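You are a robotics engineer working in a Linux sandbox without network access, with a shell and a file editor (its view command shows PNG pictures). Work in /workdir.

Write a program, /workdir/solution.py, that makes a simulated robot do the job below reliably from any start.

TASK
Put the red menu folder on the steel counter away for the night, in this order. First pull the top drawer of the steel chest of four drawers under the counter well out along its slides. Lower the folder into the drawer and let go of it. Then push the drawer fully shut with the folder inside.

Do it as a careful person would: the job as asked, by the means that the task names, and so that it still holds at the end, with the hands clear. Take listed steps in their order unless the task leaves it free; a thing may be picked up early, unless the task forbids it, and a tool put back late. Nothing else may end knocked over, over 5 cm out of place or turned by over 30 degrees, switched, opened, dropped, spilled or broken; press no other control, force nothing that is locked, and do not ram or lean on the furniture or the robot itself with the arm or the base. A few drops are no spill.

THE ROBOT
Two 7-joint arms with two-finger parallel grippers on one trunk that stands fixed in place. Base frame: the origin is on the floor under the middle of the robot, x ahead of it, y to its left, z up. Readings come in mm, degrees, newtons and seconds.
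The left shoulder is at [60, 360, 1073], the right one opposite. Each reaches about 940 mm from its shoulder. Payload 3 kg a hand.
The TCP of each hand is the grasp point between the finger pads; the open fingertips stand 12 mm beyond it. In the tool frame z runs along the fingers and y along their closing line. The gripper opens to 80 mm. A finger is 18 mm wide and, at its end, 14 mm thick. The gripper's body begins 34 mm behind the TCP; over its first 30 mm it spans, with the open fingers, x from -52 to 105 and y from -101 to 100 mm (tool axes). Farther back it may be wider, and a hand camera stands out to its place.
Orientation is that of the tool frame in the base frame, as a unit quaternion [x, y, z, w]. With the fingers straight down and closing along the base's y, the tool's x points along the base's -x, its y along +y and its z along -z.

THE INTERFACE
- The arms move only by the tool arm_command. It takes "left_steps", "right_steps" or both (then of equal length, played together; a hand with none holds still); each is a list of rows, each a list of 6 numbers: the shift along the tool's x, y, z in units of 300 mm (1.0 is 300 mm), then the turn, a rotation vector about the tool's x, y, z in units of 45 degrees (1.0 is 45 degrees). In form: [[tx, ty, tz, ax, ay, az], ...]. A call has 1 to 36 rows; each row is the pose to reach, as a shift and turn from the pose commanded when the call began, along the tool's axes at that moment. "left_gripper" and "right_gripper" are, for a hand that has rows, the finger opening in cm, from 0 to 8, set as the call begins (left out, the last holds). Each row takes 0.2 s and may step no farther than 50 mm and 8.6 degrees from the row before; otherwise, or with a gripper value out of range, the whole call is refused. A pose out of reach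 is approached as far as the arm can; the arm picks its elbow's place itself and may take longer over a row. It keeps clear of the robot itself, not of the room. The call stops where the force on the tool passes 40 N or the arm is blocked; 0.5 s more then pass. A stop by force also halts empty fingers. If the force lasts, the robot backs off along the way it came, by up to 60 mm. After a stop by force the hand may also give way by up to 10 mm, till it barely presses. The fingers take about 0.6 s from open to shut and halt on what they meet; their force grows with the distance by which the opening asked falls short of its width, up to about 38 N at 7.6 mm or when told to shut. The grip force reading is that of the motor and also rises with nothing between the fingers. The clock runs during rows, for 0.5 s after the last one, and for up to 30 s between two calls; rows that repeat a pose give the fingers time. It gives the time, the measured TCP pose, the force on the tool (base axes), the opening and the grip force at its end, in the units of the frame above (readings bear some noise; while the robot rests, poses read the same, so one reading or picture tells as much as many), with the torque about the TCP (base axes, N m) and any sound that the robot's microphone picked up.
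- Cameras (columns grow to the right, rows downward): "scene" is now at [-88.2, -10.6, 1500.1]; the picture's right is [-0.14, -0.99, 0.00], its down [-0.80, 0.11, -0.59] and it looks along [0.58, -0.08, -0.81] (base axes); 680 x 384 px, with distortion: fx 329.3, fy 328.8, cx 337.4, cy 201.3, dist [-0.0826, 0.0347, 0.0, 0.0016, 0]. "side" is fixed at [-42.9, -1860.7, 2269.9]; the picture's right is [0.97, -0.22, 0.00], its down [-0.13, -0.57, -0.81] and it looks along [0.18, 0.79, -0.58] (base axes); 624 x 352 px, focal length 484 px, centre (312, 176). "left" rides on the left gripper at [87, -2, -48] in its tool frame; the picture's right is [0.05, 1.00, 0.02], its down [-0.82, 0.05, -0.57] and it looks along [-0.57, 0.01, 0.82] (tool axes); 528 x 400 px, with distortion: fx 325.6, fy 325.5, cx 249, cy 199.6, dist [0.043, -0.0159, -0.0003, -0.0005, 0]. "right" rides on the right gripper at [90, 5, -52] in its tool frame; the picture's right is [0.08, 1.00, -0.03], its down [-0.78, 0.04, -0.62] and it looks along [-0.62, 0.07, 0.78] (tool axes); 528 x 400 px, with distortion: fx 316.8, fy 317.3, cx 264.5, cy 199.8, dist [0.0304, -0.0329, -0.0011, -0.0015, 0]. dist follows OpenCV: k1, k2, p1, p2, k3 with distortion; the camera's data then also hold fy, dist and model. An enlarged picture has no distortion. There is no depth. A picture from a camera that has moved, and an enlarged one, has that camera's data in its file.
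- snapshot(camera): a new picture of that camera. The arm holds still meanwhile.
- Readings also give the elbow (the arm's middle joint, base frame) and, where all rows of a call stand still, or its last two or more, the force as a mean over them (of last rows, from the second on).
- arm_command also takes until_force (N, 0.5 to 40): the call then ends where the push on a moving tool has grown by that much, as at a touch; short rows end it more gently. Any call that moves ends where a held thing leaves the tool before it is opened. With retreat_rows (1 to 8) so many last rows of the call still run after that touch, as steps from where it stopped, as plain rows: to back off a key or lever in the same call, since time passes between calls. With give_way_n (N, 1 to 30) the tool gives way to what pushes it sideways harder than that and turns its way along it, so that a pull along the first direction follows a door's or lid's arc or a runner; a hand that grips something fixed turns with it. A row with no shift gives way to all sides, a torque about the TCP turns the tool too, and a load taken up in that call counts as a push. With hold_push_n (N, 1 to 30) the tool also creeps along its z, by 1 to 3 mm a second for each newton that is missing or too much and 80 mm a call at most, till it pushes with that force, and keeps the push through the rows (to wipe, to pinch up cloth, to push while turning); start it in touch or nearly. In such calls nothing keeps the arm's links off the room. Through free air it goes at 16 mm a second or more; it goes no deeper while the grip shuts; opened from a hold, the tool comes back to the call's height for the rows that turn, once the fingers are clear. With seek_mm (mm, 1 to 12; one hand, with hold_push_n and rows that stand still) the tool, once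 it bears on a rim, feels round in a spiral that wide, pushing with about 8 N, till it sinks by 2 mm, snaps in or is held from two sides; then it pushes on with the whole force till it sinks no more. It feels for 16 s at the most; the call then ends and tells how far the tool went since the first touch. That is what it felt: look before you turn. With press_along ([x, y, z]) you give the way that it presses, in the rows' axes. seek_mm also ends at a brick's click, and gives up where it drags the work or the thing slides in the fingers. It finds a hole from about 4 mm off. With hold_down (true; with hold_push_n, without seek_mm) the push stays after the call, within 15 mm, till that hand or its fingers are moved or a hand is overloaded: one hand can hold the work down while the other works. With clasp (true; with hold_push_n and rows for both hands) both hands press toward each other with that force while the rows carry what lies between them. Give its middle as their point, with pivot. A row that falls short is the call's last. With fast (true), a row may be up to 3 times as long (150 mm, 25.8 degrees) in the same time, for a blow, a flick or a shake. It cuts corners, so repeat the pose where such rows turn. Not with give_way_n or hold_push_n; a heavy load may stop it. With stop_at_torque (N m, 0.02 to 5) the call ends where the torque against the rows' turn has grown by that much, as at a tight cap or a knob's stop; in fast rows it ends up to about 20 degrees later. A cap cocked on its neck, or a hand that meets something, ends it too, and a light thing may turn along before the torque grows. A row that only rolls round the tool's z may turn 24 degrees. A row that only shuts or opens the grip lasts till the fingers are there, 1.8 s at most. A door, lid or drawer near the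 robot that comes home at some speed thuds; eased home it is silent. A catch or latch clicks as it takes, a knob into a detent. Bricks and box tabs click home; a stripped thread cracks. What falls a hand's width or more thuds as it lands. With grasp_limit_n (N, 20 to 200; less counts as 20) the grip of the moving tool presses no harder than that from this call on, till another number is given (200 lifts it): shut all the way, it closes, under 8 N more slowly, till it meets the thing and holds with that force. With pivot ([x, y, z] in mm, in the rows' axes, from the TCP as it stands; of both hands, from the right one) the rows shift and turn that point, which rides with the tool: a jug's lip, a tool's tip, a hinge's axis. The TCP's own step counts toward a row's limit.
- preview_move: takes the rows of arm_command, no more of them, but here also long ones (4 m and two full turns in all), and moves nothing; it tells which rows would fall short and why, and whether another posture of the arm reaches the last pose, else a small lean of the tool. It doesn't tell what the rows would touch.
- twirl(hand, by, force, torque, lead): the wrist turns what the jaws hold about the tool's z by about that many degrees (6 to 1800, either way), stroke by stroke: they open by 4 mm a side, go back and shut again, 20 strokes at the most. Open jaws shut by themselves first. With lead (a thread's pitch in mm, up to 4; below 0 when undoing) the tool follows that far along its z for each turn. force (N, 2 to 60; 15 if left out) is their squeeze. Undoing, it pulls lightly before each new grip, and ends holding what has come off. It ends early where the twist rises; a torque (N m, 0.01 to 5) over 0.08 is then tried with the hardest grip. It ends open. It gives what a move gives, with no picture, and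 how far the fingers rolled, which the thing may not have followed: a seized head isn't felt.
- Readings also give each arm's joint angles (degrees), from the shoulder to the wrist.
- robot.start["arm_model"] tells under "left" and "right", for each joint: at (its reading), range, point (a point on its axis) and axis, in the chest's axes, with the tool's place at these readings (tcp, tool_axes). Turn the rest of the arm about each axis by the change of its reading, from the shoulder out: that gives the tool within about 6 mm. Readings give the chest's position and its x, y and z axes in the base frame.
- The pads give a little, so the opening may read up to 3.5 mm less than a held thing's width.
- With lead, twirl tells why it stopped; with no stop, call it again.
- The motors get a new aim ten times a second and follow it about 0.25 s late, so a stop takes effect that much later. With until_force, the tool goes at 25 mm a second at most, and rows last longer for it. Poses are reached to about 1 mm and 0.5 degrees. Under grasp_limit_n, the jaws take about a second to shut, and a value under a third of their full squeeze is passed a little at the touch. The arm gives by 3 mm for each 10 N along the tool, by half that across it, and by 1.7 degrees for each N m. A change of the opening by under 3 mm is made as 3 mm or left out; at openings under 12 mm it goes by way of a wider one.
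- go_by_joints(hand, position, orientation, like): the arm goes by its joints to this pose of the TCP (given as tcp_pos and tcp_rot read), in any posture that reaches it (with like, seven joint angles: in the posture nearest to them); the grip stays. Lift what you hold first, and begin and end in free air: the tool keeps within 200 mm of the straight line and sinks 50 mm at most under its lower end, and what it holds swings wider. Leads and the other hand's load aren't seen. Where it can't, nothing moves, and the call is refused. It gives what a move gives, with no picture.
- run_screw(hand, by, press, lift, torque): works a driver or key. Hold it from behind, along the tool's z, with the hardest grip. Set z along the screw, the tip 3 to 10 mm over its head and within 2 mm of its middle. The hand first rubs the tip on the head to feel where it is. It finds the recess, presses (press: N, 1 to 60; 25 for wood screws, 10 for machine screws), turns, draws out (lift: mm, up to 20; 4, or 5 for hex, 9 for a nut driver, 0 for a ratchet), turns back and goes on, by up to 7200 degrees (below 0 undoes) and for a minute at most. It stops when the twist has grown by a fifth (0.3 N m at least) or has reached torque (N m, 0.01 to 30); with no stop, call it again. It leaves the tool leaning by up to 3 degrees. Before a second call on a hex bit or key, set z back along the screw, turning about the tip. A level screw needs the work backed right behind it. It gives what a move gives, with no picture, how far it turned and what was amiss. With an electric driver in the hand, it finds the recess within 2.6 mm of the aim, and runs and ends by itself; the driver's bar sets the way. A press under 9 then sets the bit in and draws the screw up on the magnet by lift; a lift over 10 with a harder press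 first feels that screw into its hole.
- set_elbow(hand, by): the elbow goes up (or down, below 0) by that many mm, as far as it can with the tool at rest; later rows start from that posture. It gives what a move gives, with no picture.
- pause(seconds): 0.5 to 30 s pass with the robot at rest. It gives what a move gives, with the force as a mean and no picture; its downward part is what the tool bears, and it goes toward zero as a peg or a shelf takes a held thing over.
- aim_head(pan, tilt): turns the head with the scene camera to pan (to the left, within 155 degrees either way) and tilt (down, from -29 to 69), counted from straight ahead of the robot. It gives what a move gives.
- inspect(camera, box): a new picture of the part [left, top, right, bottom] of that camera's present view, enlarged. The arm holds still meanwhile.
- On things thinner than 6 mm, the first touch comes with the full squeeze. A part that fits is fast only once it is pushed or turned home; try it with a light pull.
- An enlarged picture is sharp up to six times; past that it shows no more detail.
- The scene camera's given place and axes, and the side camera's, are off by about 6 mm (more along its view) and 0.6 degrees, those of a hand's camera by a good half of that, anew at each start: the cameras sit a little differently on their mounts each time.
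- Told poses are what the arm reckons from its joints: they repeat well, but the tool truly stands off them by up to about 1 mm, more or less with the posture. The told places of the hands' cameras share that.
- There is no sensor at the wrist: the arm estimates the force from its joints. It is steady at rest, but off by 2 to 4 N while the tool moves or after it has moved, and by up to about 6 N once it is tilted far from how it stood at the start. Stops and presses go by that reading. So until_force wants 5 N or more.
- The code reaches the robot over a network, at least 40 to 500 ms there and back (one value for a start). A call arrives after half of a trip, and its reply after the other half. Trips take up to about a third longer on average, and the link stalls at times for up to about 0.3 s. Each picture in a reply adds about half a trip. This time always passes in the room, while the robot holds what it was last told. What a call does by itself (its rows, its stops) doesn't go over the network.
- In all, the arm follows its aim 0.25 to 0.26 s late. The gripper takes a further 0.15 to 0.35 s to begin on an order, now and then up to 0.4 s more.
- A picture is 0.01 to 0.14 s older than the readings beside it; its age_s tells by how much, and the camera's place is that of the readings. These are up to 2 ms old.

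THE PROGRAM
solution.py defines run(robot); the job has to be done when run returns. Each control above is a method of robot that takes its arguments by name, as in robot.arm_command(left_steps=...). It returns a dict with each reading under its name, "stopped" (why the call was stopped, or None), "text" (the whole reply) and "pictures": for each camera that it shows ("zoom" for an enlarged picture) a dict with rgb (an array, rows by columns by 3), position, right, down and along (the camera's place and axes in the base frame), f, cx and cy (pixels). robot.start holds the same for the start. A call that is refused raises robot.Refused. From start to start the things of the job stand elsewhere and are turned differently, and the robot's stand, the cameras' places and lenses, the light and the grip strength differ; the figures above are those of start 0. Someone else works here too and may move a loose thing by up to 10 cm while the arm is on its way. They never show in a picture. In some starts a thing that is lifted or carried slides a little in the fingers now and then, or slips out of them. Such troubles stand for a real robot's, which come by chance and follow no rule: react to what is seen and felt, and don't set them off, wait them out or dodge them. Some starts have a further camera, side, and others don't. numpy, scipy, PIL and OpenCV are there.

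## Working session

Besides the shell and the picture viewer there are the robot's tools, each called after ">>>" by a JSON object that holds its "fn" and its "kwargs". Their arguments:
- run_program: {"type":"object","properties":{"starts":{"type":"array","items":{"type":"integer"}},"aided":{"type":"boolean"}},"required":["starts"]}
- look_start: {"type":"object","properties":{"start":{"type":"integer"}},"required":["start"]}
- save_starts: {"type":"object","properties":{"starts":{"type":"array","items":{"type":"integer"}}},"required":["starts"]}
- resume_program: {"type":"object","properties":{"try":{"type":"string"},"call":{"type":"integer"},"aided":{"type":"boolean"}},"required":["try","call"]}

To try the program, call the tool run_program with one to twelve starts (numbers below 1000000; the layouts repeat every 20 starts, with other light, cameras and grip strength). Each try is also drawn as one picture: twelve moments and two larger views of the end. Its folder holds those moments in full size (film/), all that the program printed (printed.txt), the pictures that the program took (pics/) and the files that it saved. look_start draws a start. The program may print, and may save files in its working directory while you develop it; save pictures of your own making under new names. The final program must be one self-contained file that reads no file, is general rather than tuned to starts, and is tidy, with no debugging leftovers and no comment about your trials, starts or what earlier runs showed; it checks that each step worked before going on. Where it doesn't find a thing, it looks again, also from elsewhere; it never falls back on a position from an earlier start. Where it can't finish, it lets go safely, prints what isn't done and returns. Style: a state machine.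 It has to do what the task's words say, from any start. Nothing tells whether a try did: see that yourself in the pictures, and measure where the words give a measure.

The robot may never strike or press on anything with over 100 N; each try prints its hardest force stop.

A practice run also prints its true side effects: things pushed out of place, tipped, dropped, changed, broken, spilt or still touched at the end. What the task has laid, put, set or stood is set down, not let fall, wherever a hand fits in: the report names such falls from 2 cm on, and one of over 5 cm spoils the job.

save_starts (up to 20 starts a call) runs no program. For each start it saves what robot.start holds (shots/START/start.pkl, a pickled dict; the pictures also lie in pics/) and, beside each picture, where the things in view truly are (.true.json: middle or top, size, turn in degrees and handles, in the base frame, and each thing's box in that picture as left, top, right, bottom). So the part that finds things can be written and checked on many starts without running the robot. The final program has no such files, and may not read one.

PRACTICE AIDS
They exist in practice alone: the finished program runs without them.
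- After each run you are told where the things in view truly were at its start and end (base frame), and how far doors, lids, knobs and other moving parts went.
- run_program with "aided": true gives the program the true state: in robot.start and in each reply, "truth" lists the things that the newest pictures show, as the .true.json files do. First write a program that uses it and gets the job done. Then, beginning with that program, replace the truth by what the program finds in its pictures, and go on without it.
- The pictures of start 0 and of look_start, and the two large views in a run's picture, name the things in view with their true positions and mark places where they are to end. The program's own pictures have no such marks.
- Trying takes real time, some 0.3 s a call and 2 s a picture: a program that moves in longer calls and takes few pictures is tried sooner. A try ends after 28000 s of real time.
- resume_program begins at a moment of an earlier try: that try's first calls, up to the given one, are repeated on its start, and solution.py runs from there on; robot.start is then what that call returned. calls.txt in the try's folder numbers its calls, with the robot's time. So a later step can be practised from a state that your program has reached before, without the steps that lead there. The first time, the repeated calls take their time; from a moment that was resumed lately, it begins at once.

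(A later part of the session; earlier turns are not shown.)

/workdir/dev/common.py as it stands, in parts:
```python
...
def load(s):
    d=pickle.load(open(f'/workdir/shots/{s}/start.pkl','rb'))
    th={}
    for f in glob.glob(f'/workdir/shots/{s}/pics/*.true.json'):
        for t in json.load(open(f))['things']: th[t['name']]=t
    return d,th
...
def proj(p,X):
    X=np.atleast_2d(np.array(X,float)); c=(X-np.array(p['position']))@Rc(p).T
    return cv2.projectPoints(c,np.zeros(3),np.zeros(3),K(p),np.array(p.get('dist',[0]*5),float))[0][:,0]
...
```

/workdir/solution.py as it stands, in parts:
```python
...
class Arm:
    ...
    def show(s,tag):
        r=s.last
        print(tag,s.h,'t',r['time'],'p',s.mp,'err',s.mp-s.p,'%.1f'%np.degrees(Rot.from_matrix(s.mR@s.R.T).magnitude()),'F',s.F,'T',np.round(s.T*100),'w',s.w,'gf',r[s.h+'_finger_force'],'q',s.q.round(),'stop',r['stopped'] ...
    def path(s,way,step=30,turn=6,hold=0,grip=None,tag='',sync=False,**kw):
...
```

View /tmp/m1.png

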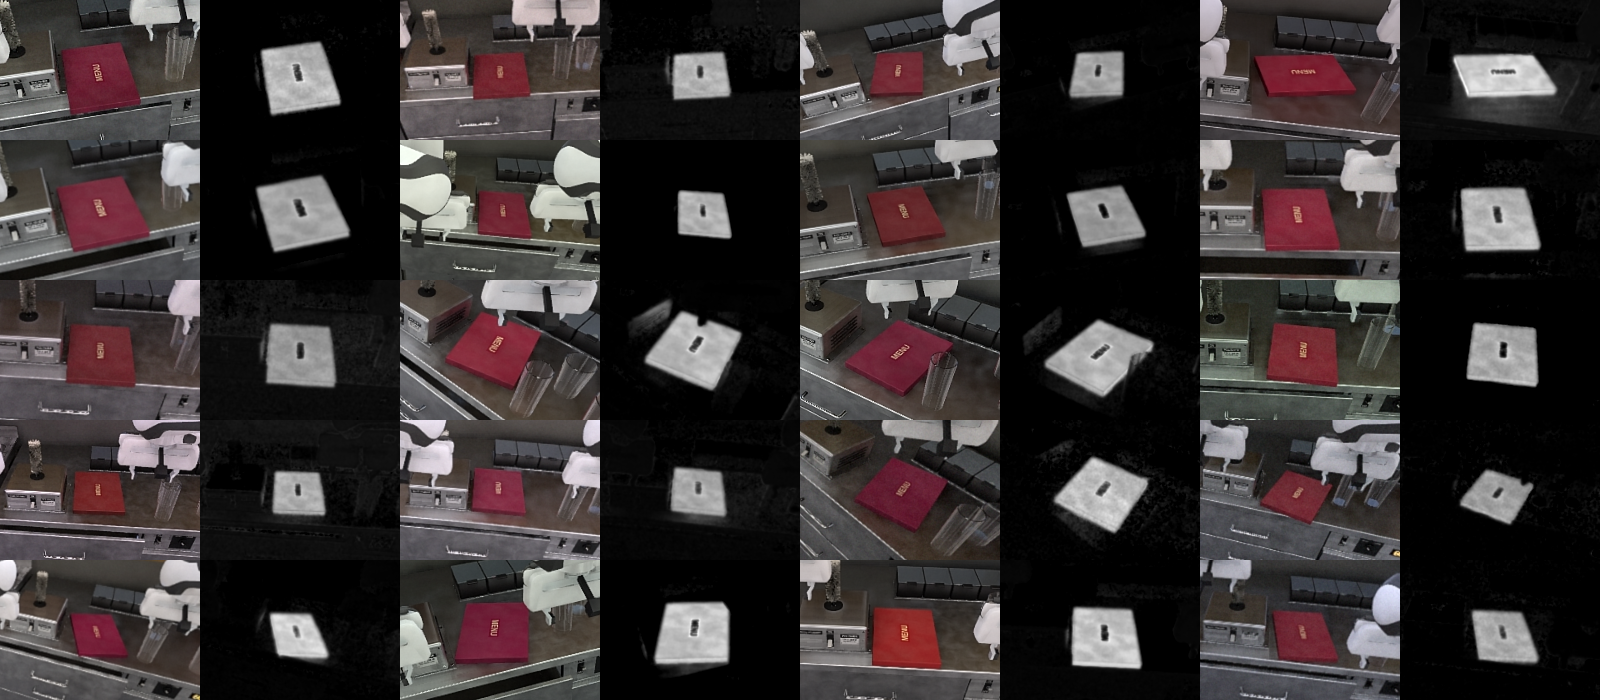

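```bash
cd /workdir/dev; cp p_vision.py p_vision_old.py
cat > p_vision.py <<'E'
"""Put the menu folder away in the top drawer under the bar counter.

The left hand works the drawer and the right hand the folder. Lengths are in mm and
angles in degrees. Places are given in the counter's frame: n into the counter from
its front edge, u to the left from the middle of the chest, z up from the counter top.
"""
from dataclasses import dataclass, replace

import cv2
import numpy as np
from scipy.ndimage import map_coordinates
from scipy.optimize import least_squares
from scipy.spatial.transform import Rotation

UP = np.array([0.0, 0.0, 1.0])

# The furniture. A shut drawer's handle lies plumb under the counter's edge.
COUNTER_HEIGHT = 860.0      # roughly; the real one is measured
HANDLE_Z = -132.6           # the top drawer's handle
HANDLE_PITCH = 178.0        # from one handle down to the next
HANDLE_BAR = 12.0
PANEL_N = 46.0              # middle of the drawer's front panel, behind its handle
PANEL_THICKNESS = 23.0
PANEL_HALF_WIDTH = 305.0
RIM_Z = -52.0
FLOOR_Z = -202.0
INSIDE_N = (58.0, 609.0)    # the drawer's inside, behind its handle
INSIDE_HALF_WIDTH = 280.0
POLISHER_U = 5.0            # the glass polisher stands to the left of this line
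GLASSES_U = -275.0          # the glasses stand to the right of this line
FOLDER_SIZE = (286.0, 203.0)    # roughly; the real one is measured
FOLDER_THICKNESS = 21.0

# The robot.
PLATFORM_X = 172.0          # front edge of the plate that bears the arms
RIGHT_SHOULDER = np.array([60.0, -360.0, 1073.0])
PARK = {"left": np.array([360.0, 480.0, 1220.0]), "right": np.array([400.0, -420.0, 1220.0])}
PALM = 34.0                 # behind the TCP

# The way the job is done.
HANDOVER_OPENING = 200.0    # up to here the drawer is moved by its handle, beyond by its front panel
FULL_OPENING = 400.0
OVERHANG = 58.0             # of the folder over the counter's edge, to take it by its faces
GRIP_DEPTH = 28.0           # of the TCP inside the folder's edge, for carrying
STOW_U = -40.0              # where the folder goes in the drawer
MAX_SETBACKS = 6


class Trouble(Exception):
    """A step did not work out."""


# -------------------------------------------------------------------------- geometry

def sin(angle):
    return np.sin(np.radians(angle))


def cos(angle):
    return np.cos(np.radians(angle))


def unit(vector):
    return vector / np.linalg.norm(vector)


def turn_z(angle):
    return Rotation.from_euler("z", angle, degrees=True).as_matrix()


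class Frame:
    """A level frame: its origin in the base frame and the heading of its n axis."""

    def __init__(self, origin, yaw):
        self.origin, self.yaw = np.array(origin, float), float(yaw)
        self.axes = turn_z(yaw)
        self.n, self.u = self.axes[:, 0], self.axes[:, 1]

    def at(self, n, u, z):
        return self.origin + self.axes @ np.array([n, u, z], float)

    def local(self, points):
        return (np.asarray(points) - self.origin) @ self.axes

    def tool(self, pitch, camera, yaw=0.0):
        """Tool axes: fingers into the counter, pitched down, the camera on the given side."""
        z = np.array([cos(pitch), 0.0, -sin(pitch)])
        far = np.array([sin(pitch), 0.0, cos(pitch)])
        x = np.array({"left": [0.0, 1.0, 0.0], "right": [0.0, -1.0, 0.0], "far": far, "near": -far}[camera])
        return self.axes @ turn_z(yaw) @ np.column_stack([x, np.cross(z, x), z])

    def pose(self, n, u, z, pitch, camera, yaw=0.0):
        return self.at(n, u, z), self.tool(pitch, camera, yaw)


@dataclass(frozen=True)
class Folder:
    """The folder lying flat. Its depth is the side that runs most nearly along n."""
    n: float
    u: float
    yaw: float
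    depth: float
    breadth: float

    def point(self, along, across=0.0):
        """(n, u) of a point given from the folder's middle, along its depth and to its left."""
        return np.array([self.n, self.u]) + turn_z(self.yaw)[:2, :2] @ [along, across]

    def front(self, inset=0.0, across=0.0):
        return self.point(inset - self.depth / 2, across)

    def half_span(self):
        """How far it reaches to either side along u."""
        return (self.breadth * cos(self.yaw) + self.depth * abs(sin(self.yaw))) / 2


# ---------------------------------------------------------------------------- vision

class Picture:
    """A picture with its camera's geometry."""

    def __init__(self, data):
        self.rgb = np.asarray(data["rgb"], np.float32)
        self.position = np.array(data["position"], float)
        self.axes = np.array([data["right"], data["down"], data["along"]], float)
        self.focal = np.array([data["f"], data.get("fy", data["f"])], float)
        self.centre = np.array([data["cx"], data["cy"]], float)
        self.dist = np.array(data.get("dist", np.zeros(5)), float)

    def project(self, points):
        """Pixels of base-frame points; far outside the picture for points out of view."""
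        seen = (np.asarray(points) - self.position) @ self.axes.T
        depth = np.maximum(seen[..., 2], 1e-3)
        x, y = seen[..., 0] / depth, seen[..., 1] / depth
        r2 = x * x + y * y
        k1, k2, p1, p2, k3 = self.dist
        gain = 1 + r2 * (k1 + r2 * (k2 + r2 * k3))
        pixels = np.stack([x * gain + 2 * p1 * x * y + p2 * (r2 + 2 * x * x),
                           y * gain + 2 * p2 * x * y + p1 * (r2 + 2 * y * y)], -1) * self.focal + self.centre
        pixels[r2 > 2.5] = -1000.0
        return pixels

    def on_level(self, pixels, height):
        """Where the rays through these pixels meet the level plane at that height."""
        matrix = np.array([[self.focal[0], 0, self.centre[0]], [0, self.focal[1], self.centre[1]], [0, 0, 1]])
        flat = cv2.undistortPoints(np.asarray(pixels, float).reshape(-1, 1, 2), matrix, self.dist)[:, 0]
        rays = np.column_stack([flat, np.ones(len(flat))]) @ self.axes
        return self.position + rays * ((height - self.position[2]) / np.minimum(rays[:, 2:], -1e-3))

    def sample(self, image, points, outside=0.0):
        """Values of an image of this view at a 2-D array of base-frame points."""
        return cv2.remap(image, self.project(points).astype(np.float32), None, cv2.INTER_LINEAR,
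                         borderMode=cv2.BORDER_CONSTANT, borderValue=outside)

    def shade(self):
        grey = self.rgb.mean(axis=2)
        return np.log(cv2.GaussianBlur(grey, (0, 0), 0.7) + 0.4 * np.median(grey) + 1.0)

    def contrast(self):
        shade = self.shade()
        return np.tanh(np.hypot(cv2.Sobel(shade, cv2.CV_32F, 1, 0), cv2.Sobel(shade, cv2.CV_32F, 0, 1)))

    def red_outlines(self):
        """Outlines of the patches as red as the folder, largest first. Orange does not count."""
        r, g, b = cv2.GaussianBlur(self.rgb, (0, 0), 0.7).transpose(2, 0, 1)
        redness = (r - g - 1.5 * np.maximum(g - b, 0.0)) / (r + g + 20.0)
        strong = redness[redness > 0.2]
        if len(strong) < 100:
            return []
        mask = (redness > 0.6 * np.percentile(strong, 60)).astype(np.uint8)
        mask = cv2.morphologyEx(mask, cv2.MORPH_OPEN, np.ones((3, 3), np.uint8))
        outlines = cv2.findContours(mask, cv2.RETR_EXTERNAL, cv2.CHAIN_APPROX_NONE)[0]
        return [outline[:, 0] for outline in sorted(outlines, key=cv2.contourArea, reverse=True)
                if cv2.contourArea(outline) > 100]


def plane(origin, down, across, rows, columns):
    """A grid of points on a plane."""
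    return origin + rows[:, None, None] * down + columns[None, :, None] * across


def handle_score(contrast, step, width):
    """How much each place of a rectified contrast image looks like the middle of a handle:
    a busy bar along the rows, with plain steel over and under it and beyond both ends."""
    def mean(length, height, down=0.0, across=0.0):
        size = (2 * int(length / step / 2) + 1, 2 * int(height / step / 2) + 1)
        shift = np.float32([[1, 0, -across / step], [0, 1, -down / step]])
        return cv2.warpAffine(cv2.blur(contrast, size), shift, contrast.shape[::-1], borderMode=cv2.BORDER_REPLICATE)

    bar = np.minimum(mean(80, width, across=-40), mean(80, width, across=40))
    ends = np.maximum(mean(40, width, across=-112), mean(40, width, across=112))
    sides = mean(120, 8, down=-width / 2 - 9) + mean(120, 8, down=width / 2 + 9)
    return (bar + mean(166, width)) / 2 - 0.7 * ends - 0.3 * sides


def find_chest(picture, step=3.0):
    """Roughly find the chest by its column of handles. Gives its frame or None."""
    contrast = picture.contrast()
    span = np.arange(-480.0, 481.0, step)
    middle = np.array([680.0, 0.0, COUNTER_HEIGHT])
    levels = [picture.sample(contrast, plane(middle + UP * (HANDLE_Z - k * HANDLE_PITCH),
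                                             np.array([1.0, 0, 0]), np.array([0, 1.0, 0]), span, span))
              for k in range(4)]
    pivot, reach = (len(span) - 1) / 2, int(150 / step)
    best_score, best = 0.5, None
    for yaw in np.arange(-72.0, 73.0, 3.0):
        warp = cv2.getRotationMatrix2D((pivot, pivot), -yaw, 1.0)
        top, *lower = [handle_score(cv2.warpAffine(level, warp, level.shape), step, 18.0) for level in levels]
        # The top handle may stand out from the others.
        ajar = cv2.dilate(top, np.ones((reach + 3, 1), np.uint8), anchor=(0, reach))
        parts = np.sort([ajar] + [cv2.dilate(score, np.ones((3, 1), np.uint8)) for score in lower], axis=0)
        total = parts[1] + parts[2] + 0.5 * parts[0]
        row, column = np.unravel_index(np.argmax(total), total.shape)
        if total[row, column] > best_score:
            best_score = total[row, column]
            best = Frame(Frame(middle, yaw).at(span[row], span[column], 0), yaw)
    return best


def square_up(pictures, frame, span):
    """The frame, turned by up to span degrees so that the furniture's long edges run along u."""
    shades = [picture.shade() for picture in pictures]
    yaws = frame.yaw + np.linspace(-span, span, 33)
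    sharpness = np.zeros(len(yaws))
    for i, yaw in enumerate(yaws):
        trial = Frame(frame.origin, yaw)
        for picture, shade in zip(pictures, shades):
            centre = trial.at(0, 0, -80)
            grid = plane(centre, unit(np.cross(trial.u, centre - picture.position)), trial.u,
                         np.arange(-170.0, 170.0, 1.0), np.arange(-280.0, 281.0, 4.0))
            slope = np.nan_to_num(np.diff(picture.sample(shade, grid, np.nan), axis=0))
            sharpness[i] += np.sum(slope.mean(axis=1) ** 2)
    weights = np.maximum(sharpness - 0.9 * sharpness.max(), 0.0) + 1e-12
    return Frame(frame.origin, np.average(yaws, weights=weights))


def spot_handle(picture, frame, expected, direction, span):
    """Look for a handle within span of its expected middle, along that direction and somewhat
    to either side. Gives the middle, or None."""
    slant = np.linalg.norm(np.cross(direction, unit(expected - picture.position)))
    rows, columns = np.arange(-span - 40.0, span + 41.0), np.arange(-190.0, 191.0)
    contrast = picture.sample(picture.contrast(), plane(expected, direction, frame.u, rows, columns))
    score = cv2.GaussianBlur(handle_score(contrast, 1.0, 14.0 / slant), (0, 0), 1.5)[40:-40, 135:-135]
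    row, column = np.unravel_index(np.argmax(score), score.shape)
    if score[row, column] < 0.1:
        return None
    return expected + rows[40 + row] * direction + columns[135 + column] * frame.u


def intersect(*sights):
    """The point nearest to some lines of sight, each given by two points."""
    across = [np.eye(3) - np.outer(unit(point - eye), unit(point - eye)) for eye, point in sights]
    return np.linalg.solve(sum(across), sum(matrix @ eye for matrix, (eye, _) in zip(across, sights)))


class RedPatch:
    """A red patch in a picture, taken for the folder lying flat at the given level."""

    def __init__(self, picture, outline, frame, level):
        top = level + FOLDER_THICKNESS
        height, width = picture.rgb.shape[:2]
        self.points = frame.local(picture.on_level(outline, frame.origin[2] + top))[:, :2]
        self.in_picture = np.all((outline > 1) & (outline < [width - 2, height - 2]), axis=1)
        self.eye = frame.local(picture.position)
        self.shrink = (self.eye[2] - top) / (self.eye[2] - level)
        self.area = cv2.contourArea(self.points.astype(np.float32))

    def outside(self, folder):
        """How far each point of the outline lies outside that folder's silhouette."""
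        axes = turn_z(folder.yaw)[:2, :2]
        points, eye = (self.points - folder.point(0.0)) @ axes, (self.eye[:2] - folder.point(0.0)) @ axes
        half = np.array([folder.depth, folder.breadth]) / 2
        low = np.minimum(-half, eye + (-half - eye) * self.shrink)
        high = np.maximum(half, eye + (half - eye) * self.shrink)
        return np.maximum(low - points, points - high).max(axis=1)

    def fit(self):
        """The folder that explains the patch, or None."""
        if not 0.4 < self.area / np.prod(FOLDER_SIZE) < 1.5 or self.in_picture.sum() < 50:
            return None
        centre, _, angle = cv2.minAreaRect(self.points.astype(np.float32))
        fits = []
        for size in (np.array(FOLDER_SIZE), np.array(FOLDER_SIZE[::-1])):
            def misfit(values):
                return np.r_[self.outside(Folder(*values))[self.in_picture], np.repeat((values[3:] - size) / 8, 10)]
            fit = least_squares(misfit, [*centre, (angle + 45) % 90 - 45, *size], loss="soft_l1")
            fits.append(least_squares(misfit, fit.x, loss="cauchy", f_scale=2.0))
        folder = Folder(*min(fits, key=lambda fit: fit.cost).x)
        outside = self.outside(folder)
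        size_error = np.abs(np.sort([folder.depth, folder.breadth])[::-1] / FOLDER_SIZE - 1).max()
        sound = np.mean(np.abs(outside[self.in_picture]) < 6) > 0.6 and np.mean(outside > 12) < 0.1
        return folder if sound and size_error < 0.12 else None


def find_folder(picture, frame, level):
    """The folder lying flat at that level in front of the robot, or None."""
    for outline in picture.red_outlines()[:3]:
        folder = RedPatch(picture, outline, frame, level).fit()
        if folder and -450 < folder.n < 450 and abs(folder.u) < 600:
            return folder
    return None


def still_there(picture, frame, folder):
    """Whether what shows of the folder on the counter fits the place where it was seen before."""
    outlines = picture.red_outlines()
    if not outlines:
        return False
    patch = RedPatch(picture, outlines[0], frame, 0.0)
    outside = patch.outside(folder)
    return np.mean(outside > 10) < 0.05 and np.mean(np.abs(outside[patch.in_picture]) < 6) > 0.5
E
cat > p_arm.py <<'E'


# ---------------------------------------------------------------------------- motion

def between(start, goals, step, turn):
    """Poses from the start through the goals, no farther apart than step and turn."""
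    poses = []
    for (position, axes), (goal, goal_axes) in zip([start, *goals], goals):
        spin = Rotation.from_matrix(goal_axes @ axes.T).as_rotvec()
        count = int(max(np.linalg.norm(goal - position) / step, np.degrees(np.linalg.norm(spin)) / turn)) + 1
        poses += [(position + (goal - position) * part, Rotation.from_rotvec(spin * part).as_matrix() @ axes)
                  for part in np.arange(1, count + 1) / count]
    return poses


class Arm:
    """One arm. A pose is the TCP's position with the tool's axes, in the base frame."""

    def __init__(self, robot, hand):
        self.robot, self.hand = robot, hand
        self.read(robot.start)

    def read(self, reply):
        self.position = np.array(reply[f"{self.hand}_tcp_pos"], float)
        self.axes = Rotation.from_quat(reply[f"{self.hand}_tcp_rot"]).as_matrix()
        self.width = reply[f"{self.hand}_gripper_width"]
        self.stopped = reply.get("stopped")

    def shifted(self, shift):
        return self.position + shift, self.axes

    def ahead(self, distance):
        return self.shifted(distance * self.axes[:, 2])

    def command(self, poses, opening=None, **options):
        options[f"{self.hand}_steps"] = [
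            [*((position - self.position) @ self.axes / 300.0),
             *(np.degrees(Rotation.from_matrix(self.axes.T @ axes).as_rotvec()) / 45.0)] for position, axes in poses]
        if opening is not None:
            options[f"{self.hand}_gripper"] = opening / 10.0
        self.read(self.robot.arm_command(**options))

    def grip(self, opening, **options):
        """Open or shut the fingers in place; gives their opening afterwards."""
        self.command([self.ahead(0.0)] * 3, opening, **options)
        return self.width

    def follow(self, *goals, step=35.0, turn=5.5, slack=12.0, **options):
        """Move through the goals. Gives False if something stopped the arm on the way."""
        poses = between((self.position, self.axes), goals, step, turn)
        for first in range(0, len(poses), 36):
            part = poses[first:first + 36]
            self.command(part, **options)
            if self.stopped:
                return False
            position, axes = part[-1]
            twist = np.degrees(Rotation.from_matrix(axes @ self.axes.T).magnitude())
            if np.linalg.norm(position - self.position) > slack or twist > slack / 4:
                raise Trouble(f"the {self.hand} hand fell short of its goal")
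        return True

    def move(self, *goals, **options):
        if not self.follow(*goals, **options):
            raise Trouble(f"the {self.hand} hand was stopped: {self.stopped}")

    def touch(self, goal, step=2.5, force=6.0):
        """Creep toward the goal; gives whether the hand met something."""
        return not self.follow(goal, step=step, until_force=force)

    def park(self):
        """Rise and draw back beside the trunk, out of the scene camera's view of the work."""
        goal = PARK[self.hand]
        fingers_down = Frame(np.zeros(3), 0.0).tool(90, "near")
        if np.linalg.norm(self.position - goal) > 15:
            rise = np.clip(goal[2] - self.position[2], 0.0, 120.0)
            self.move(self.shifted(rise * UP), (goal, fingers_down), slack=30.0)


def within_reach(position, axes):
    """Whether the right arm reaches that pose, going by the distance from shoulder to wrist."""
    fingers = axes[:, 2]
    flange = position - 207.0 * fingers - RIGHT_SHOULDER
    along = flange @ fingers
    return np.hypot(along, np.linalg.norm(flange - along * fingers) - 88.0) < 700.0


def plan_slide(folder, longest):
    """Places of the folder on its way to overhang the counter's edge, squared up.

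    It goes sideways first where it must, to pass between the polisher and the glasses,
    and turns no faster than it follows two fingertips that press on it."""
    places, last_n = [folder], folder.n - longest
    while True:
        yaw = folder.yaw - np.clip(folder.yaw, -1.0, 1.0)
        folder = replace(folder, yaw=yaw)
        leftmost = POLISHER_U - 10.0 - folder.half_span()
        goal_u = min(max(folder.u, GLASSES_U + folder.half_span()), leftmost)
        sideways = np.clip(goal_u - folder.u, -5.0, 5.0)
        to_go = min(folder.front()[0] + OVERHANG, folder.n - last_n)
        pull = np.clip(to_go, -1.0, 1.0) * min(abs(to_go), np.sqrt(25.0 - sideways ** 2)) if to_go else 0.0
        if np.hypot(sideways, pull) < 1.0 or len(places) > 70:
            return places
        folder = replace(folder, n=folder.n - pull, u=folder.u + sideways)
        places.append(folder)
E
cat > p_job.py <<'E'


# --------------------------------------------------------------------------- the job

class Job:
    """The state machine. Each state does one step, checks it and gives the next state."""

    def __init__(self, robot):
        self.robot = robot
        self.left, self.right = Arm(robot, "left"), Arm(robot, "right")
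        self.frame = None           # of the counter
        self.opening = None         # of the drawer
        self.folder = None
        self.strokes = 0
        self.stowed = False
        self.shut = False

    def picture(self, camera):
        return Picture(self.robot.snapshot(camera=camera)["pictures"][camera])

    # Finding the chest.

    def look_around(self):
        self.left.park()
        self.right.park()
        for pan, tilt in ((0, 50), (-25, 50), (25, 50), (0, 40), (0, 62)):
            self.robot.aim_head(pan=pan, tilt=tilt)
            picture = self.picture("scene")
            frame = find_chest(picture)
            if frame:
                self.frame = square_up([picture], frame, 5.0)
                return self.measure_chest
        raise Trouble("the chest of drawers is not in sight")

    def measure_chest(self):
        """Sight the handles from above and from the front with the left hand's camera."""
        frame = self.frame
        self.left.move(frame.pose(-170, 0, 200, 90, "near"), frame.pose(-170, 0, 60, 90, "near"), opening=80)
        above = self.picture("left")
        from_above = spot_handle(above, frame, frame.at(-55, 0, HANDLE_Z), frame.n, 100.0)
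        if from_above is None:
            raise Trouble("the top handle does not show from above")
        n, u, _ = frame.local(from_above)
        self.left.move(frame.pose(n - 125, u, -55, 58, "near"), slack=40.0)
        front = self.picture("left")
        frame = square_up([above, front], frame, 2.5)
        from_front = spot_handle(front, frame, from_above, UP, 30.0)
        if from_front is None or abs((from_front - from_above) @ frame.u) > 15:
            raise Trouble("the top handle does not show from the front")
        handle = intersect((above.position, from_above), (front.position, from_front))
        # The next drawer is shut, so its handle tells where the counter's edge is.
        n, u, z = frame.local(handle)
        second = spot_handle(front, frame, frame.at(0, u, z - HANDLE_PITCH), frame.n, 45.0)
        if second is None:
            raise Trouble("the second handle does not show")
        edge = max(frame.local(second)[0], n)
        self.frame, self.opening = Frame(frame.at(edge, u, z - HANDLE_Z), frame.yaw), edge - n
        return self.open_drawer

    # Moving the drawer.

    def handle_pose(self, opening, back=0.0):
        """The left hand on the handle; it is pitched more where it is near the robot."""
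        pitch = np.interp(opening, [20.0, HANDOVER_OPENING], [8.0, 32.0])
        axes = self.frame.tool(pitch, "left")
        return self.frame.at(-opening, 0, HANDLE_Z) + (3.0 - back) * axes[:, 2], axes

    def handle_path(self, opening):
        return [self.handle_pose(stage) for stage in np.linspace(self.opening, opening, 6)[1:]]

    def over_handle(self):
        return self.frame.pose(-self.opening - 70, 0, -30, 45, "left")

    def take_handle(self):
        self.left.move(self.over_handle(), self.handle_pose(self.opening, back=45.0), opening=46)
        self.left.move(self.handle_pose(self.opening), step=10.0, until_force=15.0)
        if abs(self.left.grip(0, give_way_n=3.0) - HANDLE_BAR) > 4:
            raise Trouble("the fingers missed the handle")

    def leave_handle(self):
        self.left.grip(46)
        self.left.move(self.handle_pose(self.opening, back=40.0), self.over_handle(), step=20.0)

    def panel_pose(self, opening, z=RIM_Z - 16.0):
        return self.frame.pose(PANEL_N - opening, -50, z, 90, "left")

    def shift_by_panel(self, opening):
        """Take the drawer's front panel from above, move the drawer and let go."""
        self.left.move(self.panel_pose(self.opening, 40.0), self.panel_pose(self.opening, RIM_Z + 25.0), opening=64)
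        self.left.move(self.panel_pose(self.opening), step=8.0, until_force=12.0)
        if abs(self.left.grip(0) - PANEL_THICKNESS) > 5:
            raise Trouble("the fingers missed the drawer's front panel")
        self.left.follow(self.panel_pose(opening), step=15.0, slack=60.0)
        self.opening = PANEL_N - self.frame.local(self.left.position)[0]
        self.left.grip(64)
        self.left.move(self.panel_pose(self.opening, 40.0), slack=30.0)

    def widest_opening(self):
        """As far out as the drawer can come and stay clear of the robot."""
        nearest = min(self.frame.at(n, side * u, 0)[0] for side in (-1, 1)
                      for n, u in ((-6.0, 86.0), (PANEL_N - PANEL_THICKNESS / 2, PANEL_HALF_WIDTH)))
        return min(FULL_OPENING, (nearest - PLATFORM_X - 18.0) / self.frame.n[0])

    def seen_opening(self):
        """The drawer's opening as the scene camera shows it."""
        handle = spot_handle(self.picture("scene"), self.frame, self.frame.at(-self.opening, 0, HANDLE_Z),
                             self.frame.n, 60.0)
        return None if handle is None else -self.frame.local(handle)[0]

    def open_drawer(self):
        if self.opening < HANDOVER_OPENING - 25:
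            self.take_handle()
            # The hand has given way to the bar, which tells its height exactly.
            rise = self.left.position[2] - self.handle_pose(self.opening)[0][2]
            self.frame = Frame(self.frame.origin + rise * UP, self.frame.yaw)
            self.left.move(self.handle_pose(self.opening + 15), step=3.0)
            self.opening += 15
            self.left.move(*self.handle_path(HANDOVER_OPENING), step=15.0, turn=3.0)
            self.opening = HANDOVER_OPENING
            self.leave_handle()
        widest = self.widest_opening()
        self.shift_by_panel(widest)
        self.left.park()
        seen = self.seen_opening()
        if self.opening < widest - 25 or seen is None or abs(seen - self.opening) > 30:
            raise Trouble("the drawer is not well out")
        return self.find_folder

    # Fetching the folder.

    def find_folder(self):
        """Find the folder on the counter, roughly from the head and then from right above."""
        rough = find_folder(self.picture("scene"), self.frame, 0.0) or self.folder
        n, u = (rough.n, rough.u) if rough else (150.0, -130.0)
        if self.right.axes[:, 0] @ self.frame.n < 0.3:
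            self.right.move(self.frame.pose(-100, -200, 300, 80, "right"))
        for shift_n, shift_u in ((0, 0), (-90, 0), (60, -90), (60, 40)):
            self.right.move(self.frame.pose(np.clip(n + shift_n - 110, -120, 100), np.clip(u + shift_u, -300, -100),
                                            270, 50, "far"), opening=80, slack=40.0)
            self.folder = find_folder(self.picture("right"), self.frame, 0.0)
            if self.folder:
                overhang = -self.folder.front()[0]
                in_place = (OVERHANG - 8 < overhang < OVERHANG + 25 and abs(self.folder.yaw) < 22
                            and -210 < self.folder.front()[1] < -60)
                return self.take_folder if in_place else self.slide_folder
        raise Trouble("the folder is not in sight on the counter")

    def plan_stroke(self):
        """Poses of the right hand that slide the folder with both fingertips."""
        folder = self.folder
        room = folder.breadth / 2 - 62.0
        for inset in (100.0, 85.0, 70.0, 55.0, 40.0, 28.0):
            inset = max(inset, 25.0 - folder.front()[0])
            places = plan_slide(folder, folder.front(inset)[0] - 22.0)
            across = np.clip(-150.0 - np.mean([place.front(inset)[1] for place in places]), -room, room)
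            for tilt in range(6, 37, 3):
                height = FOLDER_THICKNESS + 13.0 * cos(tilt) + 9.0 * sin(tilt)
                poses = [self.frame.pose(*place.front(inset, across), height, 90 - tilt, "far",
                                         place.yaw - folder.yaw / 2) for place in places]
                if all(within_reach(*pose) for pose in poses):
                    return poses
        raise Trouble("the folder lies out of reach")

    def slide_folder(self):
        """Draw the folder part way over the counter's edge, as it is too wide to grip where it lies."""
        self.strokes += 1
        if self.strokes > 8:
            raise Trouble("the folder does not slide into place")
        (start, axes), *stroke = self.plan_stroke()
        self.right.move((start + 75.0 * UP, axes))
        if not still_there(self.picture("right"), self.frame, self.folder):
            self.right.move(self.right.shifted(100.0 * UP), slack=60.0)
            return self.find_folder
        self.right.move((start + 10.0 * UP, axes))
        if self.right.touch((start - 10.0 * UP, axes)) and stroke:
            lower = self.right.position - start
            press = dict(hold_push_n=10.0, press_along=(-UP @ self.right.axes).tolist())
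            self.right.move(self.right.ahead(0.0), self.right.ahead(0.0), self.right.ahead(0.0), **press)
            self.right.follow(*[(position + lower[2] * UP, axes) for position, axes in stroke],
                              step=6.0, slack=25.0, **press)
        self.right.move(self.right.shifted(100.0 * UP), slack=60.0)
        return self.find_folder

    def take_folder(self):
        folder, frame, right = self.folder, self.frame, self.right
        n, u = folder.front(-50.0)

        def level_pose(inset):
            return frame.pose(*folder.front(inset), FOLDER_THICKNESS / 2, 0, "right", folder.yaw)

        right.move(frame.pose(-40, u, 240, 70, "right"), frame.pose(n, u, 90, 15, "right", folder.yaw),
                   level_pose(-40.0), opening=60)
        right.follow(level_pose(GRIP_DEPTH), step=8.0, until_force=8.0)
        if abs(right.grip(0) - FOLDER_THICKNESS) > 4:
            raise Trouble("the fingers missed the folder")
        return self.lower_folder

    # Laying it in the drawer.

    def held_pose(self, n, u, z, pitch, grip_depth, yaw=0.0):
        """The pose in which the lower far edge of the held folder has its middle at (n, u, z)."""
        edge, axes = self.frame.pose(n, u, z, pitch, "right", yaw)
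        return edge - (self.folder.depth - grip_depth) * axes[:, 2] - FOLDER_THICKNESS / 2 * axes[:, 1], axes

    def carry(self, *goals, **options):
        self.right.move(*goals, **options)
        if abs(self.right.width - FOLDER_THICKNESS) > 4:
            raise Trouble("the folder has slipped")

    def lower_folder(self):
        """Lift the folder off the counter and stand it on its far edge in the drawer."""
        folder, right = self.folder, self.right
        far_n, far_u = folder.point(folder.depth / 2)
        self.carry(right.shifted(25.0 * UP), step=8.0)
        clear_u = far_u - (far_n - 30.0) * np.tan(np.radians(folder.yaw))
        self.carry(self.held_pose((far_n + 30) / 2, (far_u + clear_u) / 2, 25, 12, GRIP_DEPTH, folder.yaw),
                   self.held_pose(30, clear_u, 25, 30, GRIP_DEPTH, folder.yaw),
                   self.held_pose(-35, (clear_u + STOW_U) / 2, 20, 45, GRIP_DEPTH),
                   self.held_pose(-55, STOW_U, -60, 60, GRIP_DEPTH),
                   self.held_pose(-80, STOW_U, FLOOR_Z + 25, 75, GRIP_DEPTH), step=25.0, turn=4.0)
        if not right.touch(self.held_pose(-80, STOW_U, FLOOR_Z - 12, 75, GRIP_DEPTH)):
            raise Trouble("the folder did not meet the drawer's floor")
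        return self.regrip_folder

    def regrip_folder(self):
        """Take the standing folder by its very edge, so that it can leave the fingers later."""
        right = self.right
        right.grip(FOLDER_THICKNESS + 6.0)
        if not right.touch(right.ahead(45.0), step=1.5):
            raise Trouble("the palm did not meet the folder's edge")
        near_edge = right.position - PALM * right.axes[:, 2] + FOLDER_THICKNESS / 2 * right.axes[:, 1]
        self.folder = replace(self.folder, depth=(self.frame.local(near_edge)[2] - FLOOR_Z) / sin(75))
        right.move(right.ahead(2.0 - PALM), step=8.0)
        if abs(right.grip(0) - FOLDER_THICKNESS) > 4:
            raise Trouble("the fingers lost the folder's edge")
        return self.lay_folder

    def lay_folder(self):
        """Slide the far edge in along the floor, let the near edge down on one finger and draw it away."""
        frame, right, depth = self.frame, self.right, self.folder.depth
        stands_n = frame.local(right.position + (depth - 2.0) * right.axes[:, 2]
                               + FOLDER_THICKNESS / 2 * right.axes[:, 1])[0]
        near_n = np.clip(INSIDE_N[0] - self.opening + 185.0, -160.0, -138.0)
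        far_n = near_n + depth
        last_pitch = np.interp(depth, [200.0, 280.0], [33.0, 27.0])
        pitches = np.linspace(72.0, last_pitch, 14)
        slide = np.interp(pitches, [last_pitch, 45.0, 75.0], [far_n, stands_n + 0.62 * (far_n - stands_n), stands_n])
        self.carry(*[self.held_pose(n, STOW_U, FLOOR_Z, pitch, 2.0) for n, pitch in zip(slide, pitches)],
                   step=20.0, turn=4.0)
        right.grip(80)
        arc = []
        for height, pitch in ((70, 34), (46, 37), (33, 41), (26, 47), (23, 52), (22, 60)):
            edge, axes = frame.pose(far_n - np.sqrt(depth ** 2 - height ** 2), STOW_U, FLOOR_Z + height, pitch, "right")
            arc.append((edge - 40.0 * axes[:, 1], axes))
        right.move(*arc, step=6.0, turn=3.0)
        right.move(right.shifted(-30.0 * frame.n), step=3.0)
        right.move((right.position + 250.0 * UP, frame.tool(70, "right")))
        right.park()
        return self.check_folder

    def check_folder(self):
        folder = find_folder(self.picture("scene"), self.frame, FLOOR_Z)
        if folder is None:
            raise Trouble("the folder does not lie flat in the drawer")
        self.stowed = True
        return self.close_drawer

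    def close_drawer(self):
        left = self.left
        if self.opening > HANDOVER_OPENING + 25:
            left.move(self.panel_pose(self.opening, 200.0))
            self.shift_by_panel(HANDOVER_OPENING)
        self.take_handle()
        left.move(*self.handle_path(20.0), step=15.0, turn=3.0)
        left.touch(self.handle_pose(-12.0), step=2.0, force=28.0)
        left.command([left.ahead(0.0)] * 6, hold_push_n=28.0, press_along=(self.frame.n @ left.axes).tolist())
        self.opening = 0.0
        self.leave_handle()
        return self.check_drawer

    def check_drawer(self):
        frame = self.frame
        self.left.move(frame.pose(-125, 0, -55, 58, "near"), opening=80)
        picture = self.picture("left")
        self.left.move(frame.pose(-170, 0, 60, 90, "near"))
        picture = self.picture("left")
        self.left.park()
        self.shut = True
        return None


def run(robot):
    job = Job(robot)
    state = job.look_around
    while state:
        try:
            state = state()
        except (Trouble, robot.Refused) as trouble:
            print(f"Setback in {state.__name__}: {trouble}")
            return
E
cat > p_debug.py <<'E'


# ------------------------------------------------------------------ development only
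np.set_printoptions(precision=1, suppress=True, linewidth=250)
_run = run
class _Spy:
    def __init__(s, robot):
        s.r = robot; s.start = robot.start; s.Refused = robot.Refused; s.k = 0; s.true = None; s.th = {}
        s.note(robot.start)
    def note(s, r):
        if 'truth' not in r: return
        th = {t['name']: t for t in r['truth']}; s.now = th; s.th.update(th)
        if s.true is None and 'bar tool drawer' in th:
            dr = th['bar tool drawer']; h = np.array(dr['handles'][0]); n = np.array(dr['centre']) - h; n[2] = 0; n = unit(n)
            o = h + n * dr['now']; o[2] = h[2] + 132.6
            s.true = Frame(o, np.degrees(np.arctan2(n[1], n[0])))
    def __getattr__(s, name):
        f = getattr(s.r, name)
        def call(**kw):
            r = f(**kw); s.k += 1; s.note(r); fr = s.true or (_job[0].frame if _job else None) or Frame([0, 0, 0], 0)
            if name == 'arm_command':
                h = 'left' if 'left_steps' in kw else 'right'
                A = fr.axes.T @ Rotation.from_quat(r[h + '_tcp_rot']).as_matrix()
                extra = {k: v for k, v in kw.items() if 'steps' not in k and k != 'press_along'}
                snd = [l for l in r['text'].split('\n') if 'sound' in l or 'hear' in l or 'microphone' in l]
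                print('  %3d t%.0f %s %2d' % (s.k, r['time'], h[0].upper(), len(kw[h + '_steps'])), fr.local(r[h + '_tcp_pos']), 'pitch %.0f' % np.degrees(np.arcsin(-A[2, 2])),
                      'F', np.array(r[h + '_wrist_force']) @ fr.axes, 'w', r[h + '_gripper_width'], 'q', np.array(r[h + '_joint angles']).round().astype(int), extra or '', (r['stopped'] or '')[:110], snd or '')
            else:
                out = ''
                if 'truth' in r and s.true:
                    f_ = s.now.get('menu folder'); d = s.now.get('bar tool drawer')
                    if f_: out += ' folder %s yaw %.0f tilt %s size %s' % (fr.local(f_['centre']), (f_['yaw'] - fr.yaw + 45) % 90 - 45, f_['tilt'], f_['size'])
                    if d: out += ' drawer %.1f' % d['now']
                print('  %3d t%.0f %s' % (s.k, r['time'], name), kw if name != 'go_by_joints' else '', out)
            return r
        return call
_job = []
def _wrap(name):
    f = getattr(Job, name)
    def g(self):
        if not _job: _job.append(self)
        print('STATE', name)
        try:
            return f(self)
        finally:
            t = self.robot.true
            if self.frame and name in ('look_around', 'measure_chest', 'open_drawer'):
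                if t: print('  => frame err', t.local(self.frame.origin), 'yaw err %.2f' % (self.frame.yaw - t.yaw), 'opening', self.opening)
                else: print('  => frame', self.frame.origin, 'yaw %.2f' % self.frame.yaw, 'opening', self.opening)
            if self.folder and name in ('find_folder', 'regrip_folder'):
                fo = self.folder; c = (t or self.frame).local(self.frame.at(fo.n, fo.u, 0))
                print('  => folder', c[:2], 'yaw %.1f size %.1f %.1f' % (fo.yaw, fo.depth, fo.breadth))
    g.__name__ = name
    setattr(Job, name, g)
for _n in [k for k, v in vars(Job).items() if callable(v) and v.__code__.co_argcount == 1 and k not in ('over_handle', 'widest_opening', 'seen_opening', 'plan_stroke', 'take_handle', 'leave_handle')]:
    _wrap(_n)
def run(robot):
    _run(_Spy(robot))
E
cat > build.sh <<'E'
#!/bin/bash
cd /workdir/dev
cat p_vision.py p_arm.py p_job.py > final.py
if [ "$1" = final ]; then cp final.py ../solution.py; else cat final.py p_debug.py > ../solution.py; fi
python -m py_compile ../solution.py && wc -l ../solution.py
E
chmod +x build.sh; ./build.sh
python - <<'E'
import sys; sys.path.insert(0,'/workdir/dev')
from final import *
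from common import load,frame as tf
np.set_printoptions(precision=1,suppress=True)
f=Frame([0,0,0],0); print(f.tool(0,'right'))
import time
for s in range(40):
    d,th=load(s); o,F=tf(th); fr=Frame(o,np.degrees(np.arctan2(F[1,0],F[0,0]))); t=th['menu folder']; t0=time.time()
    fo=find_folder(Picture(d['pictures']['scene']),fr,0.0); dt=time.time()-t0
    c=fr.local(t['centre']); 
    print(s,None if fo is None else np.array([fo.n-c[0],fo.u-c[1],fo.yaw-((t['yaw']-fr.yaw+45)%90-45),max(fo.depth,fo.breadth)-t['size'][0],min(fo.depth,fo.breadth)-t['size'][1]]),'%.2f'%dt, find_folder(Picture(d['pictures']['scene']),fr,FLOOR_Z))
E
```

```text
773 ../solution.py
[[ 0.  0.  1.]
 [-1.  0.  0.]
 [ 0. -1.  0.]]
0 [ -5.3  11.6  -0.1 -14.2  -5.2] 0.05 None
1 [ -9.2   3.5   0.1 -15.8  -4.1] 0.04 None
2 [  3.8  12.3  -0.1 -10.6  -3.5] 0.03 None
3 [-3.1 -7.7 -0.4 -5.7 -7.3] 0.03 None
4 [18.9 -0.9 -0.1 -2.8 -0.9] 0.03 None
5 [  6.7  -7.7  -0.  -15.3  -2.8] 0.03 None
6 [ -5.2  -6.7  -0.1 -13.   -5.4] 0.03 None
7 [-16.8  10.    0.3 -16.1  -6.1] 0.03 None
8 [ 3.   1.9 -0.1 -5.7 -0.5] 0.03 None
9 [14.3 29.   1.  -0.7  1.8] 0.03 None
10 [-4.1 -1.2  1.2 -7.5 -5.9] 0.03 None
11 [ 7.9 -7.9  0.2 -7.3 -3. ] 0.03 None
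12 [  6.8  13.1  -0.2 -14.6  -1.6] 0.03 None
13 [18.4 12.1 -0.2 -6.1  0.9] 0.03 None
14 [14.2 -0.5 -0.3 -0.7  3.1] 0.03 None
15 [-14.6   8.3  -0.8 -14.7  -3.5] 0.03 None
16 [-10.7  15.1  -0.2 -12.5  -7.9] 0.03 None
17 [23.  14.   0.6 -3.8 -1.3] 0.03 None
18 [ -9.9 -11.6  -0.4 -11.4  -1.8] 0.03 None
19 [-7.8 -5.1 -0.1 -5.4 -5.4] 0.03 None
20 [18.6 -4.2 -0.4  2.   0.6] 0.03 None
21 [  6.7  -4.2  -0.2 -13.6  -5.5] 0.03 None
22 [12.3  9.6  0.1 -9.5 -3.2] 0.03 None
23 [-5.9 -4.   0.2 -7.7 -7.9] 0.03 None
24 [ -0.4   1.4   0.5 -12.6  -5.8] 0.03 None
25 [  4.1  -2.6  -0.  -12.1  -2.2] 0.04 None
26 [ 18.7 -12.7   0.    0.4   3.7] 0.05 None
27 [ -6.9  16.2   0.2 -17.1  -6.1] 0.04 None
28 [ 7.7  1.6  0.6 -5.1 -0.7] 0.06 None
29 [-17.7   8.9   0.4 -15.9  -8.2] 0.09 None
30 [ 5.4 -7.5  0.9 -2.4 -4.4] 0.07 None
31 [ -7.1   0.6   0.1 -13.4  -2.7] 0.04 None
32 [ 15.9 -13.7  -0.8 -10.8  -1.3] 0.03 None
33 [24.5 -4.9 -0.2 -0.7  0.3] 0.04 None
34 [ -2.2  -3.6  -0.2 -11.1  -3.9] 0.03 None
35 [  7.4 -12.3  -0.8  -2.8  -0.6] 0.04 None
36 [-8.8  1.7 -1.4 -8.8 -8.6] 0.04 None
37 [25.4  5.5  0.3  0.4  1.4] 0.03 None
38 [ 9.8  1.2 -0.3 -7.5 -2.4] 0.05 None
39 [ -9.6  18.   -0.1 -10.2  -7.9] 0.04 None
```

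>>> {"fn": "run_program", "kwargs": {"starts": [0], "aided": true}}

```text
start 0: the program crashed; ended at 8 s after 4 calls; force stops 0; side effects: none; picture: runs/009_start0/film.png
truly, at the start (base frame, mm): bar tool drawer middle [827.0, 85.0, 704.0], slid to 26.9 (shut 0.0, open 484.0); menu folder middle [761.0, -19.0, 871.0], turned 5.0 degrees; highball glass middle [736.0, -253.0, 933.0], turned -79.0 degrees; polisher's switch middle [667.0, 203.0, 903.0], turned to -0.0 degrees (shut 0.0, open 50.0); tumbler middle [820.0, -296.0, 913.0], turned 130.0 degrees; beer glass middle [762.0, -413.0, 935.0], turned 77.0 degrees; polishing brush middle [792.0, 213.0, 1034.0], turned to 0.0 degrees (shut 0.0, open 360.0); glasswasher power switch middle [698.0, -304.0, 767.0], turned to 50.0 degrees (shut 0.0, open 50.0); glasswasher programme dial middle [711.0, -404.0, 760.0], turned to -0.0 degrees (shut 0.0, open 90.0); orange middle [805.0, -548.0, 895.0], turned 104.0 degrees
truly, at the end (base frame, mm): bar tool drawer middle [827.0, 85.0, 704.0], slid to 26.9 (shut 0.0, open 484.0); menu folder middle [761.0, -19.0, 871.0], turned 5.0 degrees
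truly, parts that move: bar tool drawer slides from 0 (shut) to 484 (open) mm: 26.9 at the start, 26.9 to 26.9 on the way, 26.9 at the end; polisher's switch turns from 0 (shut) to 50 (open) degrees: -0 at the start, -0 to -0 on the way, -0 at the end; polishing brush turns from 0 (shut) to 360 (open) degrees: 0 at the start, 0 to 0 on the way, 0 at the end; glasswasher power switch turns from 0 (shut) to 50 (open) degrees: 50 at the start, 50 to 50 on the way, 50 at the end; glasswasher programme dial turns from 0 (shut) to 90 (open) degrees: -0 at the start, -0 to -0 on the way, -0 at the end
STATE look_around
    1 t3 L 12 [-236.2  431.4  360.7] pitch 90 F [ 1.   0.1 -0.1] w 79.9 q [ -3 -44 -13 135  -9  88 -12]   
    2 t6 R 13 [-266.8 -469.2  359.5] pitch 90 F [ 0.1  1.5 -0.1] w 79.9 q [  2 -39  -9 133  -5  86  -4]   
    3 t8 aim_head {'pan': 0, 'tilt': 50}  folder [124.7 -98.4  11.4] yaw 0 tilt 0 size [299.0, 200.0, 20.0] drawer 26.9
Traceback (most recent call last):
  File "solution.py", line 773, in run
    _run(_Spy(robot))
    ~~~~^^^^^^^^^^^^^
  File "solution.py", line 712, in run
    state = state()
  File "solution.py", line 759, in g
    return f(self)
  File "solution.py", line 443, in look_around
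    picture = self.picture("scene")
  File "solution.py", line 434, in picture
    return Picture(self.robot.snapshot(camera=camera)["pictures"][camera])
                   ~~~~~~~~~~~~~~~~~~~^^^^^^^^^^^^^^^
  File "solution.py", line 749, in call
    print('  %3d t%.0f %s' % (s.k, r['time'], name), kw if name != 'go_by_joints' else '', out)
                                   ~^^^^^^^^
KeyError: 'time'
```

```bash
cd /workdir/dev; sed -i "s/print('  %3d t%.0f %s' % (s.k, r\['time'\], name)/print('  %3d %s' % (s.k, name)/" p_debug.py; ./build.sh
```

```text
773 ../solution.py
```

>>> {"fn": "run_program", "kwargs": {"starts": [0], "aided": true}}

```text
start 0: the program crashed; ended at 14 s after 6 calls; force stops 0; side effects: none; picture: runs/010_start0/film.png
truly, at the start (base frame, mm): bar tool drawer middle [827.0, 85.0, 704.0], slid to 26.9 (shut 0.0, open 484.0); menu folder middle [761.0, -19.0, 871.0], turned 5.0 degrees; highball glass middle [736.0, -253.0, 933.0], turned -79.0 degrees; polisher's switch middle [667.0, 203.0, 903.0], turned to -0.0 degrees (shut 0.0, open 50.0); tumbler middle [820.0, -296.0, 913.0], turned 130.0 degrees; beer glass middle [762.0, -413.0, 935.0], turned 77.0 degrees; polishing brush middle [792.0, 213.0, 1034.0], turned to 0.0 degrees (shut 0.0, open 360.0); glasswasher power switch middle [698.0, -304.0, 767.0], turned to 50.0 degrees (shut 0.0, open 50.0); glasswasher programme dial middle [711.0, -404.0, 760.0], turned to -0.0 degrees (shut 0.0, open 90.0); orange middle [805.0, -548.0, 895.0], turned 104.0 degrees
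truly, at the end (base frame, mm): bar tool drawer middle [827.0, 85.0, 704.0], slid to 26.9 (shut 0.0, open 484.0); menu folder middle [761.0, -19.0, 871.0], turned 5.0 degrees; bar tool drawer top [940.0, 94.0, 658.0], turned -85.0 degrees; polishing brush middle [792.0, 213.0, 1034.0], turned to 0.0 degrees (shut 0.0, open 360.0); highball glass middle [736.0, -253.0, 933.0], turned -79.0 degrees
truly, parts that move: bar tool drawer slides from 0 (shut) to 484 (open) mm: 26.9 at the start, 26.9 to 26.9 on the way, 26.9 at the end; polisher's switch turns from 0 (shut) to 50 (open) degrees: -0 at the start, -0 to -0 on the way, -0 at the end; polishing brush turns from 0 (shut) to 360 (open) degrees: 0 at the start, 0 to 0 on the way, 0 at the end; glasswasher power switch turns from 0 (shut) to 50 (open) degrees: 50 at the start, 50 to 50 on the way, 50 at the end; glasswasher programme dial turns from 0 (shut) to 90 (open) degrees: -0 at the start, -0 to -0 on the way, -0 at the end
STATE look_around
    1 t3 L 12 [-236.2  431.4  360.7] pitch 90 F [ 1.   0.1 -0.1] w 79.9 q [ -3 -44 -13 135  -9  88 -12]   
    2 t6 R 13 [-266.8 -469.2  359.5] pitch 90 F [ 0.1  1.5 -0.1] w 79.9 q [  2 -39  -9 133  -5  86  -4]   
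    3 aim_head {'pan': 0, 'tilt': 50}  folder [124.7 -98.4  11.4] yaw 0 tilt 0 size [299.0, 200.0, 20.0] drawer 26.9
    4 snapshot {'camera': 'scene'}  folder [124.7 -98.4  11.4] yaw 0 tilt 0 size [299.0, 200.0, 20.0] drawer 26.9
  => frame err [-7.6 12.7  0.4] yaw err -0.13 opening None
STATE measure_chest
    5 t13 L 18 [-176.2   13.    58.6] pitch 90 F [0.6 0.1 1. ] w 79.9 q [ 10   4  27 139  -3  37  44] {'left_gripper': 8.0}  
  => frame err [-7.6 12.7  0.4] yaw err -0.13 opening None
Traceback (most recent call last):
  File "solution.py", line 773, in run
    _run(_Spy(robot))
    ~~~~^^^^^^^^^^^^^
  File "solution.py", line 712, in run
    state = state()
  File "solution.py", line 759, in g
    return f(self)
  File "solution.py", line 454, in measure_chest
    above = self.picture("left")
  File "solution.py", line 434, in picture
    return Picture(self.robot.snapshot(camera=camera)["pictures"][camera])
                   ~~~~~~~~~~~~~~~~~~~^^^^^^^^^^^^^^^
  File "solution.py", line 748, in call
    if d: out += ' drawer %.1f' % d['now']
                                  ~^^^^^^^
KeyError: 'now'
```

```bash
cd /workdir/dev; sed -i "s/th = {t\['name'\]: t for t in r\['truth'\]}/th = {t['name']: t for t in r['truth'] if 'top' not in t}/" p_debug.py; sed -i "s/if d: out += /if d and 'now' in d: out += /" p_debug.py; ./build.sh
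```

```text
773 ../solution.py
```

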